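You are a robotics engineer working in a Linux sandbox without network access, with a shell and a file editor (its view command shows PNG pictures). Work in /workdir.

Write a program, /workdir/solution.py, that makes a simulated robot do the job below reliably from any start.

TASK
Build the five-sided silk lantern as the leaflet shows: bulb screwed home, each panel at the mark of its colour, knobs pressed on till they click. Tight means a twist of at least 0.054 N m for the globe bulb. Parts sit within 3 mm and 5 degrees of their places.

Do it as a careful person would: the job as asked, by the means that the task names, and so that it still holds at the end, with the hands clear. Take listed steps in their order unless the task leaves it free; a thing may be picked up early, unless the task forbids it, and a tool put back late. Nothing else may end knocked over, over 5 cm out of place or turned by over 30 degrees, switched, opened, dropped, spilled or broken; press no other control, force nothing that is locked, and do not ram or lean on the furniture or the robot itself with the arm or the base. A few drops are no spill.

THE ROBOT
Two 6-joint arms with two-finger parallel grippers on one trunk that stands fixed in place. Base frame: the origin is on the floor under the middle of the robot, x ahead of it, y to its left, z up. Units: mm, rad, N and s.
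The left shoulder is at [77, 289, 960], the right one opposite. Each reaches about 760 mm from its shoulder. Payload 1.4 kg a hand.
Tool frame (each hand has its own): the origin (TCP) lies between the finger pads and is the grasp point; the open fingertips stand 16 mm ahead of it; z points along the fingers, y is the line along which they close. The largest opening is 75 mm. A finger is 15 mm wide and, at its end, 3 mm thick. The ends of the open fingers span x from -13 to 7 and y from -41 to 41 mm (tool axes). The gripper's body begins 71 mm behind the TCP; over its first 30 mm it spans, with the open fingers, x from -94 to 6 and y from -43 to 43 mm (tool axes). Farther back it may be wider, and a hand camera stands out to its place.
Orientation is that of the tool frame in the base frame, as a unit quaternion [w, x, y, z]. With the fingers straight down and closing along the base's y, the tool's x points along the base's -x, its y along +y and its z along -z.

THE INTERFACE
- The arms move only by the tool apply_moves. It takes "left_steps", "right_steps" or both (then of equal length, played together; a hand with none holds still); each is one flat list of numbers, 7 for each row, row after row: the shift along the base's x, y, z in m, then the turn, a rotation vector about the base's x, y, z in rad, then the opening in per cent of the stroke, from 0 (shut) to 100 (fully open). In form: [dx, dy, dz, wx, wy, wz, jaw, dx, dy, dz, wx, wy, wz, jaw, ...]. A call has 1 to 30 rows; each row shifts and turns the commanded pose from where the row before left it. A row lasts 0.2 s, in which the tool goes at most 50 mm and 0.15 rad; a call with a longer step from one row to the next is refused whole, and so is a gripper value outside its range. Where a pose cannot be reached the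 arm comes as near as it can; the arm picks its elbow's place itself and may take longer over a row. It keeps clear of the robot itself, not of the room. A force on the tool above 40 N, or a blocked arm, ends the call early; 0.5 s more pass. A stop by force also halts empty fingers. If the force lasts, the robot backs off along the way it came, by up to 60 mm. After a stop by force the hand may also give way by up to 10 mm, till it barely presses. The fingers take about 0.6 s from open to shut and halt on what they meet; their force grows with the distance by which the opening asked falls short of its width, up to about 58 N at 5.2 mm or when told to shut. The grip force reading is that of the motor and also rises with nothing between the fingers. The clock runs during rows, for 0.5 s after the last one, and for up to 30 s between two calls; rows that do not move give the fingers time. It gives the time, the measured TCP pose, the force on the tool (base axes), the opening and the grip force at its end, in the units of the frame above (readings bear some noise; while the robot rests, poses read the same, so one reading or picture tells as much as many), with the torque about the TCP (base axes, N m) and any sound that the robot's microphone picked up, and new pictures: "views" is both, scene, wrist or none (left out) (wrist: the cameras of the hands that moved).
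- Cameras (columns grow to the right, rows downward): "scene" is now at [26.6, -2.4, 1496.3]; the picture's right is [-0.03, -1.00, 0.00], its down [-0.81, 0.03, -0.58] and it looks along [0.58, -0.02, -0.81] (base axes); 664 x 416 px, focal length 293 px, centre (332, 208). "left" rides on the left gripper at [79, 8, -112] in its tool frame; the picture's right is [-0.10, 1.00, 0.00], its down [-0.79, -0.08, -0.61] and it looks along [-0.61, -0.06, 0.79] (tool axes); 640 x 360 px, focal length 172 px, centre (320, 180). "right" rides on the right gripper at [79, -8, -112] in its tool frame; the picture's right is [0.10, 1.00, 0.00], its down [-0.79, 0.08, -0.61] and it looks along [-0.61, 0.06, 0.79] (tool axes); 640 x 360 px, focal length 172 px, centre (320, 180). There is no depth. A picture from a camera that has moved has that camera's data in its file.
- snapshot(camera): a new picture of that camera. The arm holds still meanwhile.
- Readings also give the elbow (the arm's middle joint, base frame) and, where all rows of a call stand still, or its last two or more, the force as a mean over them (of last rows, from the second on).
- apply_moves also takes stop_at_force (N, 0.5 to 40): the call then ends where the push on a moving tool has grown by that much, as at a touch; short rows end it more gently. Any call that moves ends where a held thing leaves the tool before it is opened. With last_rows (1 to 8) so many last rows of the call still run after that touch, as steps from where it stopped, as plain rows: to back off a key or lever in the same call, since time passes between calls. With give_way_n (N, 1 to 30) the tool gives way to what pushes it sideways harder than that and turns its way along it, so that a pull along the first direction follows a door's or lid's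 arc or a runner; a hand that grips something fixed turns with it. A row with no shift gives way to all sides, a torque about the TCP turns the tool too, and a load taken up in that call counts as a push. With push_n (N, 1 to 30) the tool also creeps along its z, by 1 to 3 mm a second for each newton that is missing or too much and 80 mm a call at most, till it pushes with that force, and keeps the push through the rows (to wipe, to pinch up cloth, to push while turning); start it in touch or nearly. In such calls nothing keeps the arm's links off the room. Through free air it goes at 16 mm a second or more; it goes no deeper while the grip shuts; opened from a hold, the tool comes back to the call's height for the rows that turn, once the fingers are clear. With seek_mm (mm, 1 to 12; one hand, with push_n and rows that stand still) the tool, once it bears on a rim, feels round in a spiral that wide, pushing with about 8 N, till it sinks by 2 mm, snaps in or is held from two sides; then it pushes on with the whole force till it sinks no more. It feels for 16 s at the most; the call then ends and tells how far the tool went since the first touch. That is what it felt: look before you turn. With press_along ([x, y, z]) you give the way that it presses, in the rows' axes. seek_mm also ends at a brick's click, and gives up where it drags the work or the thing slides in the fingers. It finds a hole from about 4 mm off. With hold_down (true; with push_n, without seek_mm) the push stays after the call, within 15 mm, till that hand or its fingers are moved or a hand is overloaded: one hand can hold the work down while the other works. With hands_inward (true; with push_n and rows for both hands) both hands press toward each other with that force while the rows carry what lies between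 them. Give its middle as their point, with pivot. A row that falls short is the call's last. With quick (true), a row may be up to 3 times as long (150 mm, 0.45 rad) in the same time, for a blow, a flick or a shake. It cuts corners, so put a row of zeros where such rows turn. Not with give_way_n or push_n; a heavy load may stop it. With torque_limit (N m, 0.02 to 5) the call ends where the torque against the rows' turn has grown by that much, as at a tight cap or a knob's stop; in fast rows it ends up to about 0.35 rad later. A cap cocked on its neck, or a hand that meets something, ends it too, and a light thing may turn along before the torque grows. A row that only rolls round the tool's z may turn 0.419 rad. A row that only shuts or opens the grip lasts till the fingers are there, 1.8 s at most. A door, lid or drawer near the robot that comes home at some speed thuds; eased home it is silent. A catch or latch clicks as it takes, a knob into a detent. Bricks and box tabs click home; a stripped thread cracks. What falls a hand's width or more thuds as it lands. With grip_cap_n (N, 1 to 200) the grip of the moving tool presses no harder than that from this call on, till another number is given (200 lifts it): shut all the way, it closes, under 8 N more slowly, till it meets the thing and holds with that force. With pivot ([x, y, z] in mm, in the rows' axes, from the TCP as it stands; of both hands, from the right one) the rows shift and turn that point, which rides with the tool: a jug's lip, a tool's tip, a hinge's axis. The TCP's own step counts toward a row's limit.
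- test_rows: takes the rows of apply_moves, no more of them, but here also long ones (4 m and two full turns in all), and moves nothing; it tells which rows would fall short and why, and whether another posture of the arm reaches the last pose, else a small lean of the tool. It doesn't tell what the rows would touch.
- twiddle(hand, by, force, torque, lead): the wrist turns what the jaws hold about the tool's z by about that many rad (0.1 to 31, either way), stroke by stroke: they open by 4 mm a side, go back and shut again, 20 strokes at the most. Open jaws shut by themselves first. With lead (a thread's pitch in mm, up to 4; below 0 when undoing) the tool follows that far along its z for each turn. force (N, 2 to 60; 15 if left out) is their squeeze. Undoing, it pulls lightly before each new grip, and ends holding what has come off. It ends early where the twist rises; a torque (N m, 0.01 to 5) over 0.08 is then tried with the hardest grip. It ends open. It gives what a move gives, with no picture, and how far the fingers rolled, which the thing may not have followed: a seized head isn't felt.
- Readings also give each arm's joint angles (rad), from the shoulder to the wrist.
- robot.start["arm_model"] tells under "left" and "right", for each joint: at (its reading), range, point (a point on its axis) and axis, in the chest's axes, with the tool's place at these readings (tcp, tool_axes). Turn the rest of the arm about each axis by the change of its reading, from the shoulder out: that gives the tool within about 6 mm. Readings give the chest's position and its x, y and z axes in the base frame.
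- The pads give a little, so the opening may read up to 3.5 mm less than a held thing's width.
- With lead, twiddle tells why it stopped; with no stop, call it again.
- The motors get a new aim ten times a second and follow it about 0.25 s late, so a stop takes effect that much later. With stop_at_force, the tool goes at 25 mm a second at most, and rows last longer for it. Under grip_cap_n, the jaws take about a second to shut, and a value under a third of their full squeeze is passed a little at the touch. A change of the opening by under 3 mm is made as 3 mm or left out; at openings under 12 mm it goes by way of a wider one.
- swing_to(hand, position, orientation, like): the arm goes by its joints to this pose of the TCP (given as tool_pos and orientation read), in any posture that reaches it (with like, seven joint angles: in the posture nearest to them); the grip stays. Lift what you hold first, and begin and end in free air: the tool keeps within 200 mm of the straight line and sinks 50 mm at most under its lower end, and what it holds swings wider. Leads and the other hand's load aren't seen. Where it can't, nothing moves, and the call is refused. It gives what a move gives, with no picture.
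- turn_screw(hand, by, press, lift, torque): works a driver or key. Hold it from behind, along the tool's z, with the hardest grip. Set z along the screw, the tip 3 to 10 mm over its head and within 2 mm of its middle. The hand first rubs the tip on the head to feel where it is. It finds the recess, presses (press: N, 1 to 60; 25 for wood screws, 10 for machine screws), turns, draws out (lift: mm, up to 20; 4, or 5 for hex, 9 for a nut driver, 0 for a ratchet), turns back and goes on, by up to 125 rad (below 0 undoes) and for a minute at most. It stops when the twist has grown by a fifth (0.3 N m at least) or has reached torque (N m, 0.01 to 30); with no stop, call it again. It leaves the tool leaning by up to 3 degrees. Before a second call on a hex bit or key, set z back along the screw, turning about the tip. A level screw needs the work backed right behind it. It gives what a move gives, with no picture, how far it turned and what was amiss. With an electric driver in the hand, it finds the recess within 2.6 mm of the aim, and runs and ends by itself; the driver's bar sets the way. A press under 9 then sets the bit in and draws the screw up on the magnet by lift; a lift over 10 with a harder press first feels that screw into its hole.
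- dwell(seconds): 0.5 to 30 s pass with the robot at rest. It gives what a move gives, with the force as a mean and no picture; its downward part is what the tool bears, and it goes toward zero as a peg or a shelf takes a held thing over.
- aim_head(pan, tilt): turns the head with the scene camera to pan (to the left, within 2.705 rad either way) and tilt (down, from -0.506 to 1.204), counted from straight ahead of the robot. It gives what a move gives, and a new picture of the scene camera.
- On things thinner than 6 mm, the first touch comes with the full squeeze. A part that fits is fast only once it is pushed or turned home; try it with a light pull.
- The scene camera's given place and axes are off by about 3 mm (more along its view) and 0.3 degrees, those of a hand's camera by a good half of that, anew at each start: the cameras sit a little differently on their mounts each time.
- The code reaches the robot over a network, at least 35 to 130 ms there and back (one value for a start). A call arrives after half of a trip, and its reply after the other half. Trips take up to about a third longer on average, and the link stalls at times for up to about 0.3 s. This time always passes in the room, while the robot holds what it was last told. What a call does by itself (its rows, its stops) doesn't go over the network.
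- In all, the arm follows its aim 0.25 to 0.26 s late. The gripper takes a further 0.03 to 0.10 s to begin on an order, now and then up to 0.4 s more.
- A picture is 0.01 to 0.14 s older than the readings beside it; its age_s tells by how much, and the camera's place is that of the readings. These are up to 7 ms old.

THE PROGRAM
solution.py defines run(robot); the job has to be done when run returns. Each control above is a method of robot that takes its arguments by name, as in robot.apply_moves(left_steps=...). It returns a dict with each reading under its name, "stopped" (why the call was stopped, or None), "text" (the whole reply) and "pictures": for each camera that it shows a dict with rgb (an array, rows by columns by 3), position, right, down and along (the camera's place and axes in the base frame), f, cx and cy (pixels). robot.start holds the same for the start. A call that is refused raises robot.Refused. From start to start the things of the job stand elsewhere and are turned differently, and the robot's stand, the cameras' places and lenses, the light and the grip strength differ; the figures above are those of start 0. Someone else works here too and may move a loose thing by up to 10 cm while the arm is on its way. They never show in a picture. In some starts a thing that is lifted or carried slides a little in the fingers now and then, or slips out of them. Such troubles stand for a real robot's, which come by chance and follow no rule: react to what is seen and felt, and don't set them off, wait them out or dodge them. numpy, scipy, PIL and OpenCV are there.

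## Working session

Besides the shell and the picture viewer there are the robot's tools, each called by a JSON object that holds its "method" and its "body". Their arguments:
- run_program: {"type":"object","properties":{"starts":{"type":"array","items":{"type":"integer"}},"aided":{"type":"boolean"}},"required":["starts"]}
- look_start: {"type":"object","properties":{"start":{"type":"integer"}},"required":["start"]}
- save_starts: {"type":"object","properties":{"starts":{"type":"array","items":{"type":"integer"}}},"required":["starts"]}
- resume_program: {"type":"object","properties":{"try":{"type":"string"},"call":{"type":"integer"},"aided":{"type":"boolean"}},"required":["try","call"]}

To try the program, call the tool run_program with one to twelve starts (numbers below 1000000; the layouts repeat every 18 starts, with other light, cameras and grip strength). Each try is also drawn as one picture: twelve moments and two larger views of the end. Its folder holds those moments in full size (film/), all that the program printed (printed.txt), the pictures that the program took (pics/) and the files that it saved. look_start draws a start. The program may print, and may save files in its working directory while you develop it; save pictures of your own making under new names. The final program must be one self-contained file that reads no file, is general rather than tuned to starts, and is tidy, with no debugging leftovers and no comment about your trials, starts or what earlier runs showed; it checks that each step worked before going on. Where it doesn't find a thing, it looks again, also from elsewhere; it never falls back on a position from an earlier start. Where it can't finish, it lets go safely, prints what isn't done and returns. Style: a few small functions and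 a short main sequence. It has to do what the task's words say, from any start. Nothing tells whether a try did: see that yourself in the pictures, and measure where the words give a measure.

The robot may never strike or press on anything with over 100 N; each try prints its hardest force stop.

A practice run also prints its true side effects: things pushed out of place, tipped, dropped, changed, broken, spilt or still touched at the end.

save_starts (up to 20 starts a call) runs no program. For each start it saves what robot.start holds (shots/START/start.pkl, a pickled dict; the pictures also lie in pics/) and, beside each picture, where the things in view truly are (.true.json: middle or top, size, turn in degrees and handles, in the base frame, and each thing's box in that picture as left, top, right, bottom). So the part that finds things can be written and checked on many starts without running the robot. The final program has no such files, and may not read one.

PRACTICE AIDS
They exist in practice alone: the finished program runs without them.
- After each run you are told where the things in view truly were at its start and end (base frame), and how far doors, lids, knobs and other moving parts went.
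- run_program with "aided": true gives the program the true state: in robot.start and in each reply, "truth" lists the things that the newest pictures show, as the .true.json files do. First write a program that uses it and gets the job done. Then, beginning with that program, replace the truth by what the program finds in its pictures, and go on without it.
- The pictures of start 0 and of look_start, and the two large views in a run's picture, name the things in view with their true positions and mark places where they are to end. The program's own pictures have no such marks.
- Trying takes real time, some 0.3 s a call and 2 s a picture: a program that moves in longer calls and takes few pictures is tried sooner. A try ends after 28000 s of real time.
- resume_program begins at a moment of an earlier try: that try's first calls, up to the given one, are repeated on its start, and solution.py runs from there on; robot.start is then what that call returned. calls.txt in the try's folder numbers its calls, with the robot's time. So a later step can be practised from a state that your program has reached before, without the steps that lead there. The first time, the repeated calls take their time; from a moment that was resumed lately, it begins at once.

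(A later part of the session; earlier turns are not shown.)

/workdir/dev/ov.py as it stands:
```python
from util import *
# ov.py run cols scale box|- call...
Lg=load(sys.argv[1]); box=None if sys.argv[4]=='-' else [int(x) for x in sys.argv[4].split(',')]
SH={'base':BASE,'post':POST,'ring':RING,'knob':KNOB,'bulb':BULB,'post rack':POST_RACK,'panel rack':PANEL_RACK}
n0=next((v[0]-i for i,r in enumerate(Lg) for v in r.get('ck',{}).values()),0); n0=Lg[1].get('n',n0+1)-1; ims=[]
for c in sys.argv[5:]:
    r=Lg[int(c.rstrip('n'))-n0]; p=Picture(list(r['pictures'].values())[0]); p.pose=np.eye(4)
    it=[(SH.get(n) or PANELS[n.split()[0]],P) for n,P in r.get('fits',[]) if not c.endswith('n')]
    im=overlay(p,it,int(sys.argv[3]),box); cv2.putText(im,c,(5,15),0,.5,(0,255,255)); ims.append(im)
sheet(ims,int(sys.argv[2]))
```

View /workdir/tmp/a.png

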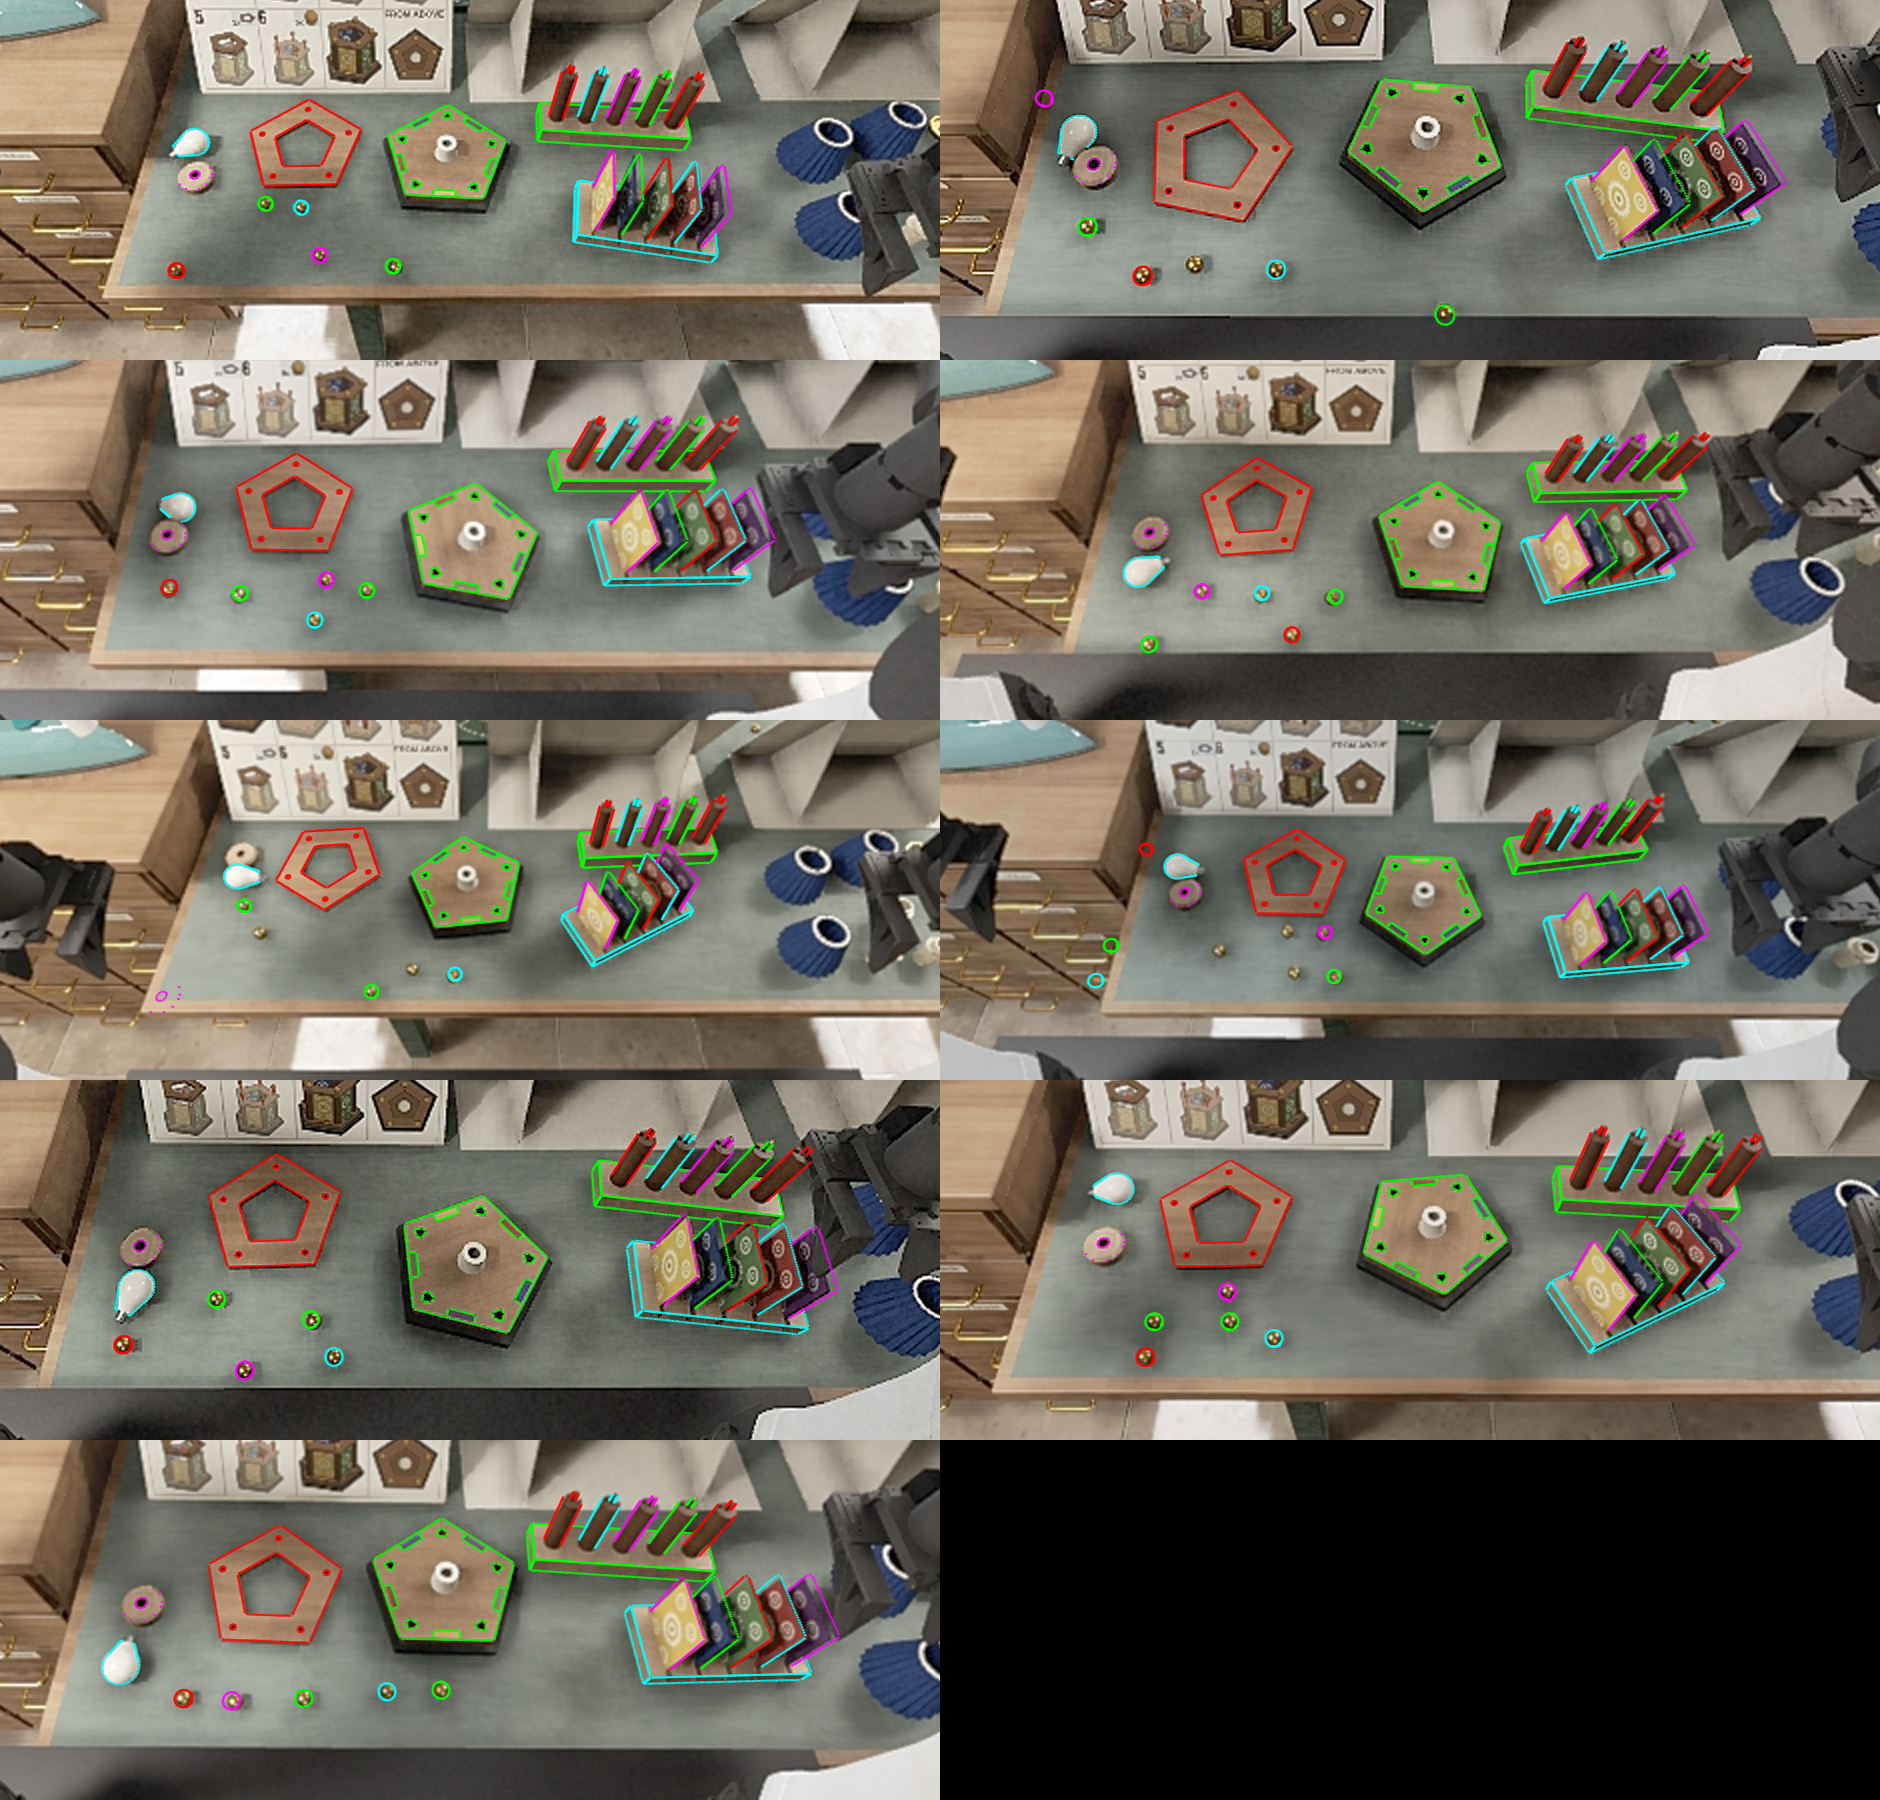

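```bash
cd /workdir; wc -l src/*.py dev/x0.py dev/util.py dev/ov.py dev/a33.py
```

```text
  165 src/p1_geom.py
  299 src/p2_vision.py
   97 src/p3_parts.py
  153 src/p4_arm.py
  152 src/p5_room.py
   56 src/p6_survey.py
  116 dev/x0.py
   57 dev/util.py
   10 dev/ov.py
   26 dev/a33.py
 1131 total
```

```bash
cd /workdir; cat src/p1_geom.py src/p2_vision.py
```

```text
import itertools
import math
from collections import namedtuple

import cv2
import numpy as np
from scipy.linalg import block_diag
from scipy.optimize import linear_sum_assignment
from scipy.sparse.csgraph import dijkstra
from scipy.spatial import ConvexHull
from scipy.spatial.transform import Rotation

# ---------------------------------------------------------------- geometry (mm, rad, 4x4 poses)

rad = math.radians
FIFTH = 2 * math.pi / 5
UP = np.array([0.0, 0.0, 1.0])


def shift(x=0.0, y=0.0, z=0.0):
    pose = np.eye(4)
    pose[:3, 3] = x, y, z
    return pose


def turn(axis, angle):
    """Turn about x, y or z (0, 1, 2); an array of angles gives an array of poses."""
    i, j = (axis + 1) % 3, (axis + 2) % 3
    pose = np.tile(np.eye(4), np.shape(angle) + (1, 1))
    pose[..., i, i] = pose[..., j, j] = np.cos(angle)
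    pose[..., j, i] = np.sin(angle)
    pose[..., i, j] = -np.sin(angle)
    return pose


def inv(pose):
    return np.linalg.inv(pose)


def place(pose, points):
    return np.asarray(points) @ np.swapaxes(pose[..., :3, :3], -1, -2) + (
        pose[..., None, :3, 3] if np.ndim(points) > 1 else pose[..., :3, 3])


def nudged(pose, twist):
    """The pose shifted by twist[:3] and turned about its own origin by twist[3:], in outer axes."""
    out = pose.copy()
    out[:3, :3] = Rotation.from_rotvec(twist[3:]).as_matrix() @ pose[:3, :3]
    out[:3, 3] += twist[:3]
    return out


def twist_to(a, b):
    return np.r_[b[:3, 3] - a[:3, 3], Rotation.from_matrix(b[:3, :3] @ a[:3, :3].T).as_rotvec()]


def raised(pose, height):
    return shift(z=height) @ pose


def unit(v):
    return v / np.maximum(np.linalg.norm(v, axis=-1, keepdims=True), 1e-9)


def heading(v):
    return math.atan2(v[1], v[0])


def wrapped(angle, period=2 * math.pi):
    return (angle + period / 2) % period - period / 2


def upright(point, yaw=0.0):
    return shift(*point) @ turn(2, yaw)


def spins(count):
    return turn(2, 2 * math.pi * np.arange(count) / count)


def along(direction):
    """A turn that takes z to the direction by the shortest way."""
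    azimuth = heading(direction)
    return turn(2, azimuth) @ turn(1, math.atan2(math.hypot(*direction[:2]), direction[2])) @ turn(2, -azimuth)


def polygon(count, radius, z=0.0):
    angles = 2 * math.pi * np.arange(count) / count
    return np.c_[radius * np.cos(angles), radius * np.sin(angles), np.full(count, z)]


def rectangle(xs, ys, z=0.0):
    return np.array([[xs[0], ys[0], z], [xs[1], ys[0], z], [xs[1], ys[1], z], [xs[0], ys[1], z]], float)


def box_corners(xs, ys, zs):
    return np.array(list(itertools.product(xs, ys, zs)), float)


# ---------------------------------------------------------------- arm kinematics

JOINTS = [0, 1, 3, 4, 5, 6]
LIMITS = np.array([[-2.58, -1.53, 0.45, -1.535, 0.04, -2.059], [3.01, 2.05, 3.05, 1.535, 3.1, 2.059]])
UPPER_ARM, FOREARM, WRIST_DROP = 264.0, (245.0, 60.0), 74.0
TOOL = turn(1, math.pi) @ shift(44.0, 0.0, 166.3)


def hand_pose(point, yaw, lean=0.0):
    """Tool pose with the fingers down and the camera behind; lean tips the fingers towards yaw."""
    return upright(point, yaw) @ turn(1, math.pi - lean)


def hand_poses(point, yaws, leans):
    """The tool poses for all pairs of these yaws and leans, in degrees."""
    return hand_pose(point, *np.radians(list(itertools.product(yaws, leans))).T)


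def shoulder(side):
    return np.array([60.0, 300.0 * side, 960.0])


def links(side, q):
    """Frames of the six joints and of the tool; side is +1 for left, and q may be an array of postures."""
    q = np.moveaxis(np.asarray(q), -1, 0)
    steps = [shift(*shoulder(side)) @ turn(2, -side * q[0]),
             shift(x=20) @ turn(1, q[1]),
             shift(z=UPPER_ARM) @ turn(1, q[2] - math.pi / 2),
             shift(FOREARM[0], 0, FOREARM[1]) @ turn(1, q[3] - math.pi / 2),
             shift(z=-WRIST_DROP) @ turn(0, side * (q[4] - math.pi / 2)),
             turn(2, side * q[5]), TOOL]
    return list(itertools.accumulate(steps, np.matmul))


def forward(side, q):
    return links(side, q)[-1]


def jacobian(side, q):
    *frames, tool = links(side, q)
    axes = [f[:3, k] * s for f, k, s in zip(frames, (2, 1, 1, 1, 0, 2), (-side, 1, 1, 1, side, side))]
    return np.array([np.r_[np.cross(a, tool[:3, 3] - f[:3, 3]), a] for a, f in zip(axes, frames)]).T


def inverse(side, pose):
    """Joint angles for a tool pose (or an array of them); the arm is stretched where it is too far."""
    wrist = pose @ inv(TOOL)
    x, y, z = np.moveaxis(wrist[..., :3, 3] - shoulder(side), -1, 0)
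    azimuth = np.arctan2(y, x)
    m = turn(2, -azimuth) @ wrist
    pitch = np.arctan2(m[..., 0, 2], m[..., 2, 2])
    out, up = np.hypot(x, y) - 20 + WRIST_DROP * np.sin(pitch), z + WRIST_DROP * np.cos(pitch)
    fore = math.hypot(*FOREARM)
    bend = np.arccos(np.clip((out ** 2 + up ** 2 - UPPER_ARM ** 2 - fore ** 2) / (2 * UPPER_ARM * fore), -1, 1))
    q2 = np.arctan2(out, up) - np.arctan2(fore * np.sin(bend), UPPER_ARM + fore * np.cos(bend))
    q3 = bend + heading(FOREARM)
    return np.stack([-side * azimuth, q2, q3, pitch + math.pi - q2 - q3,
                     math.pi / 2 - side * np.arcsin(np.clip(m[..., 1, 2], -1, 1)),
                     side * np.arctan2(m[..., 1, 0], m[..., 1, 1])], -1)


def leeway(q):
    """How far the posture is from the nearest joint limit."""
    return np.minimum(q - LIMITS[0], LIMITS[1] - q).min(-1)


# ---------------------------------------------------------------- pictures

# Hue and its spread (degrees), then the ranges of saturation and brightness, all from log(RGB).
MATERIALS = {
    "wood": (61, 11, 0.27, 1.1, 3.7, 9.0),
    "walnut": (50, 13, 0.3, 1.4, 2.4, 4.3),
    "brass": (74, 10, 0.75, 9.0, 2.8, 9.0),
    "white": (0, 999, -1.0, 0.26, 4.85, 9.0),
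    "red": (30, 11, 0.6, 9.0, 2.6, 9.0),
    "yellow": (82, 8, 0.6, 9.0, 3.3, 9.0),
    "green": (135, 22, 0.3, 9.0, 2.6, 9.0),
    "blue": (255, 18, 0.35, 9.0, 2.4, 9.0),
    "purple": (303, 18, 0.35, 9.0, 2.4, 9.0),
}
COLOURS = ("red", "yellow", "green", "blue", "purple")
LAYER = {name: k for k, name in enumerate([*MATERIALS, "silk"])}


def within(value, low, high, soft):
    return np.clip(np.minimum(value - low, high - value) / soft + 0.5, 0, 1)


def tones(rgb):
    r, g, b = np.moveaxis(np.log(rgb + 8), -1, 0)
    warm, sunny = r - g, (r + g - 2 * b) / math.sqrt(3)
    return np.degrees(np.arctan2(sunny, warm)), np.hypot(warm, sunny), (r + g + b) / 3


class Picture:
    """A camera picture with its pose and, for each material, a map of how much a pixel looks like it."""

    def __init__(self, data):
        self.rgb = np.asarray(data["rgb"], np.float32)
        self.focal, self.centre = data["f"], np.array([data["cx"], data["cy"]]) - 0.5
        self.pose = shift(*data["position"])
        self.pose[:3, :3] = Rotation.from_matrix(np.c_[data["right"], data["down"], data["along"]]).as_matrix()
        hue, saturation, brightness = tones(cv2.GaussianBlur(self.rgb, (0, 0), 0.5))
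        maps = [np.exp(-0.5 * (wrapped(hue - h, 360) / spread) ** 2) * within(saturation, s0, s1, 0.16)
                * within(brightness, b0, b1, 0.8) for h, spread, s0, s1, b0, b1 in MATERIALS.values()]
        self.maps = np.array([*maps, np.max([maps[LAYER[colour]] for colour in COLOURS], 0)], np.float32)
        self.maps[:, [0, -1]] = self.maps[:, :, [0, -1]] = 0

    @property
    def eye(self):
        return self.pose[:3, 3]

    def pixels(self, points):
        local = (points - self.eye) @ self.pose[:3, :3]
        return local[..., :2] / np.maximum(local[..., 2:], 1.0) * self.focal + self.centre

    def on_level(self, pixel, z):
        ray = self.pose[:3, :3] @ np.r_[(pixel - self.centre) / self.focal, 1.0]
        return self.eye + ray * (z - self.eye[2]) / ray[2]

    def contains(self, pixels):
        return np.all((pixels > 3) & (pixels < np.array(self.rgb.shape[1::-1]) - 4), -1)

    def likeness(self, layer, pixels):
        height, width = self.maps.shape[1:]
        u, v = np.moveaxis(pixels + 0.5, -1, 0)
        return self.maps[layer, v.clip(0, height - 1).astype(int), u.clip(0, width - 1).astype(int)]

    def outward(self, points, tangents):
        """Pixels of edge points, and the edges' normals there, pointing away from the material."""
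        pixels = self.pixels(points)
        along = unit(self.pixels(points + 0.1 * tangents) - pixels)
        return pixels, np.stack([-along[..., 1], along[..., 0]], -1)

    def find_edges(self, pixels, normals, layers, reach):
        """Offsets along the normals to the nearest steps out of each material, and their quality."""
        steps = np.arange(-reach - 2, reach + 2.01, 0.5)
        line = pixels[:, None] + steps[:, None] * normals[:, None]
        beside = (normals[:, ::-1] * [0.7, -0.7])[:, None]
        profile = sum(cv2.remap(self.rgb, (line + k * beside).astype(np.float32), None, cv2.INTER_CUBIC,
                                borderMode=cv2.BORDER_REPLICATE) for k in (-1, 0, 1)) / 3
        like = self.likeness(layers[:, None], line)
        slope = np.linalg.norm(profile[:, 2:] - profile[:, :-2], axis=2)
        before, peak, after = slope[:, 1:-3], slope[:, 2:-2], slope[:, 3:-1]
        quality = ((peak >= before) & (peak >= after) & (peak > 5)) * peak / (peak + 15) \
            * like[:, :-6] * (1.25 - like[:, 6:]) * np.exp(-0.5 * (steps[3:-3] / reach) ** 2)
        rows, best = np.arange(len(pixels)), quality.argmax(1)
        a, b, c = before[rows, best], peak[rows, best], after[rows, best]
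        return steps[3:-3][best] + 0.25 * (a - c) / np.minimum(a - 2 * b + c, -1e-6), quality[rows, best]


# ---------------------------------------------------------------- shapes, and fitting them to pictures

def hidden(points, eye, solids):
    """Which points have a convex solid between them and the eye."""
    mask = np.zeros(len(points), bool)
    for planes in solids:
        start = points @ planes[:, :3].T + planes[:, 3]
        rate = (eye - points) @ planes[:, :3].T
        cross = -start / np.where(np.abs(rate) < 1e-9, 1e-9, rate)
        enter = np.where(rate <= -1e-9, cross, 0).max(1)
        mask |= np.maximum(enter, 0) < np.where(rate > -1e-9, cross, 1).min(1)
    return mask


class Shape:
    """The edges that a thing shows, each with its material on the left, and the convex bodies that it is made of.

    A plain thing is of one material throughout, so that only its silhouette shows."""

    def __init__(self, plain=False):
        self.plain, self.edges, self.cones, self.balls, self.bodies, self.corners = plain, [], [], [], [], []

    def face(self, corners, material, step=3.0, cut_out=False, sides=None):
        """A flat face, counter-clockwise from outside; cut_out makes it a patch within that material."""
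        corners = np.asarray(corners, float)
        normal = unit(np.cross(corners - corners.mean(0), np.roll(corners, -1, 0) - corners.mean(0)).sum(0))
        for k in range(len(corners)) if sides is None else sides:
            a, b = corners[k], corners[(k + 1) % len(corners)]
            for part in np.linspace(0, 1, max(1, round(np.linalg.norm(b - a) / step)) + 2)[1:-1]:
                self.edges.append([*(a + part * (b - a)), *unit(a - b if cut_out else b - a), *normal, LAYER[material]])
        return self

    def prism(self, outline, height, material, step=3.0):
        low, high = np.asarray(outline, float), np.asarray(outline) + height * UP
        for k in range(len(low)):
            self.face([low[k - 1], low[k], high[k], high[k - 1]], material, step)
        return self.face(high, material, step).face(low[::-1], material, step).body(np.r_[low, high])

    def rim(self, z, radius, material, count=24):
        """The lower end of a cylinder's wall."""
        for x, y, _ in polygon(count, 1.0):
            self.edges.append([radius * x, radius * y, z, -y, x, 0, x, y, 0, LAYER[material]])
        return self

    def cone(self, low, high, material, step=3.0):
        """A wall turned about z, between two (height, radius) pairs."""
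        slope = (high[1] - low[1]) / (high[0] - low[0])
        for z, r in np.linspace(low, high, round((high[0] - low[0]) / step) + 3)[1:-1]:
            self.cones.append([z, r, slope, LAYER[material]])
        return self.turned(low, high)

    def ball(self, z, radius, material):
        self.balls.append((z * UP, radius, LAYER[material]))
        return self.turned(*[(z + radius * math.sin(a), radius * math.cos(a)) for a in np.linspace(-1.3, 1.3, 5)])

    def turned(self, *profile):
        return self.body(np.vstack([polygon(10, r, z) for z, r in profile]))

    def body(self, corners):
        self.bodies.append(np.unique(ConvexHull(corners).equations.round(5), axis=0))
        self.corners.extend(corners)
        return self

    def solids(self, pose, grow=0.0):
        """The bodies, each as its bounding planes."""
        back = inv(pose)
        return [planes @ back - [0, 0, 0, grow] for planes in self.bodies]

    def distance(self, pose, points):
        """How far the points are from the bodies at the least."""
        local = place(inv(pose), points)
        found = np.maximum(local - np.max(self.corners, 0), np.min(self.corners, 0) - local).max(-1)
        near = found < 70
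        found[near] = np.maximum(found[near], np.min(
            [(local[near] @ planes[:, :3].T + planes[:, 3]).max(-1) for planes in self.bodies], 0))
        return found

    def filling(self):
        """Points about a finger's width apart that fill the bodies."""
        ticks = [np.linspace(a, b, int((b - a) / 14) + 2) for a, b in zip(np.min(self.corners, 0), np.max(self.corners, 0))]
        points = box_corners(*ticks)
        return np.r_[points[self.distance(np.eye(4), points) < 4], self.corners[::3]]

    def outline(self, pose, eye, others=()):
        """Points, tangents and materials of the edges that can be seen from the eye."""
        local = place(inv(pose), eye)
        edges = np.reshape(self.edges, (-1, 10))
        facing = (unit(local - edges[:, :3]) * edges[:, 6:9]).sum(1) > (0.0 if self.plain else 0.1)
        parts = [edges[facing][:, [0, 1, 2, 3, 4, 5, 9]]]
        z, r, slope, layer = np.reshape(self.cones, (-1, 4)).T
        cosine = (r + slope * (local[2] - z)) / math.hypot(*local[:2])
        for angle in heading(local) + np.arccos(cosine.clip(-1, 1)) * [[-1], [1]]:
            normals = np.c_[np.cos(angle), np.sin(angle), -slope]
            points = np.c_[r[:, None] * normals[:, :2], z]
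            parts.append(np.c_[points, unit(np.cross(local - points, normals)), layer][np.abs(cosine) < 1])
        for centre, radius, layer in self.balls:
            sine = min(radius / np.linalg.norm(local - centre), 1.0)
            normals = polygon(40, math.sqrt(1 - sine ** 2), sine) @ along(local - centre)[:3, :3].T
            points = centre + radius * normals
            parts.append(np.c_[points, unit(np.cross(local - points, normals)), np.full(40, layer)])
        found = np.vstack(parts)
        points, tangents = place(pose, found[:, :3]), found[:, 3:6] @ pose[:3, :3].T
        behind = points + 200 * self.plain * unit(points - eye)
        seen = ~hidden(behind, eye, self.solids(pose, -0.2)) & ~hidden(points, eye, others)
        return points[seen], tangents[seen], found[seen, 6].astype(int)


class Group:
    """Shapes that are fast to each other, each given with its pose in the group's frame."""

    def __init__(self, *members):
        self.members = list(members)

    def solids(self, pose, grow=0.0):
        return [solid for shape, at in self.members for solid in shape.solids(pose @ at, grow)]

    def distance(self, pose, points):
        return np.min([shape.distance(pose @ at, points) for shape, at in self.members], 0)

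    def outline(self, pose, eye, others=()):
        solids = [shape.solids(pose @ at, -0.3) for shape, at in self.members]
        parts = [shape.outline(pose @ at, eye, sum(solids[:k] + solids[k + 1:], list(others)))
                 for k, (shape, at) in enumerate(self.members)]
        return tuple(map(np.concatenate, zip(*parts)))


def scores(picture, outline, origin, twists, gaps):
    """How well an outline parts its materials from the rest, when nudged by each twist; gaps are in pixels."""
    points, tangents, layers = (values[::len(outline[0]) // 100 + 1] for values in outline)
    points = points + twists[:, None, :3] + np.cross(twists[:, None, 3:], points - origin)
    pixels, normals = picture.outward(points, tangents)
    normals *= np.resize(gaps, len(layers))[:, None]
    parted = picture.likeness(layers, pixels - normals) - picture.likeness(layers, pixels + normals)
    return parted.sum(1) / max(len(layers), 8)


def narrow(picture, shape, expected, covariance, others, random):
    """Draw poses from the covariance, and then ever closer round those that suit the picture best."""
    root, mean, scatter = np.linalg.cholesky(covariance), np.zeros(6), 1.3 * np.eye(6)
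    outline = shape.outline(expected, picture.eye, others)
    size = picture.focal / np.linalg.norm(picture.eye - expected[:3, 3])
    for widest in np.clip(size * np.array([9, 7, 5, 3, 2]), 2.5, 16):
        draws = mean + random.normal(size=(800, 6)) @ scatter.T
        merit = scores(picture, outline, expected[:3, 3], draws @ root.T, np.geomspace(2, widest, 3))
        best = draws[np.argsort(0.003 * (draws ** 2).sum(1) - merit)[:20]]
        mean, scatter = best[:8].mean(0), np.linalg.cholesky(np.cov(best.T) + 0.1 * scatter @ scatter.T)
    return nudged(expected, root @ best[0])


def locate(picture, shape, expected, covariance, others=(), enough=0.85, tries=6):
    """The best of some fits that start from different searches."""
    random, fits = np.random.default_rng(0), []
    while len(fits) < tries and not any(fit.share > enough for fit in fits):
        fits.append(Fit([(picture, others)], shape, expected, covariance,
                        narrow(picture, shape, expected, covariance, others, random)))
    return max(fits, key=lambda fit: fit.count * fit.share)


def scan(picture, shape, cells, others, allowed, step):
    """The poses that suit the picture best, one for each cell: a pose that is shifted over a square of 100 mm."""
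    ticks = np.arange(-50, 50, step)
    twists = np.c_[box_corners(ticks, ticks, [0]), np.zeros((len(ticks) ** 2, 3))]
    found = []
    for cell in cells:
        free = twists[allowed(cell[:3, 3] + twists[:, :3])]
        if len(free):
            merit = scores(picture, shape.outline(cell, picture.eye, others), cell[:3, 3], free, (1.5, 0.4 * step))
            found.append((merit.max(), nudged(cell, free[merit.argmax()])))
    return [pose for _, pose in sorted(found, key=lambda pair: -pair[0])]


def spread(sigmas, about=np.eye(4), thing=None):
    """Covariance of a thing's twist from standard deviations (mm and degrees) along and about a frame's axes."""
    root = np.kron(np.eye(2), about[:3, :3]) * np.r_[sigmas[:3], np.radians(sigmas[3:])]
    if thing is not None:
        root[:3] += np.cross(root[3:].T, thing[:3, 3] - about[:3, 3]).T
    return root @ root.T


class Fit:
    """A shape's pose fitted to the edges in some (picture, hiding solids) views, held near an expected pose."""
    EDGE_NOISE = 0.5

    def __init__(self, views, shape, expected, covariance, start=None, reaches=(5, 4, 3, 2, 1.5)):
        self.pose = expected if start is None else start
        prior = np.linalg.inv(covariance)
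        for reach in reaches:
            rows, gaps, quality = map(np.concatenate, zip(*(self.measure(*view, shape, reach) for view in views)))
            step, off = np.zeros(6), twist_to(self.pose, expected)
            for _ in range(5):
                misfit = gaps - rows @ step
                weights = (quality > 0.08) / (1 + (misfit / (0.3 * reach)) ** 2) ** 2 / self.EDGE_NOISE ** 2
                self.information = rows.T * weights @ rows
                step = np.linalg.solve(self.information + prior, rows.T @ (weights * gaps) + prior @ off)
            self.pose = nudged(self.pose, step)
        self.covariance = np.linalg.inv(self.information + prior)
        self.count = int(((quality > 0.08) & (np.abs(misfit) < 0.6)).sum())
        self.share = self.count / max(len(gaps), 20)
        self.good = self.share > 0.5

    def measure(self, picture, others, shape, reach):
        points, tangents, layers = shape.outline(self.pose, picture.eye, others)
        pixels, normals = picture.outward(points, tangents)
        keep = picture.contains(pixels)
        if not keep.any():
            return np.zeros((0, 6)), np.zeros(0), np.zeros(0)
        points, pixels, normals = points[keep], pixels[keep], normals[keep]
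        depth = (points - picture.eye) @ picture.pose[:3, 2]
        pull = np.c_[normals * picture.focal, -((pixels - picture.centre) * normals).sum(1)] / depth[:, None]
        pull = pull @ picture.pose[:3, :3].T
        rows = np.c_[pull, np.cross(points - self.pose[:3, 3], pull)]
        return (rows, *picture.find_edges(pixels, normals, layers[keep], reach))
```

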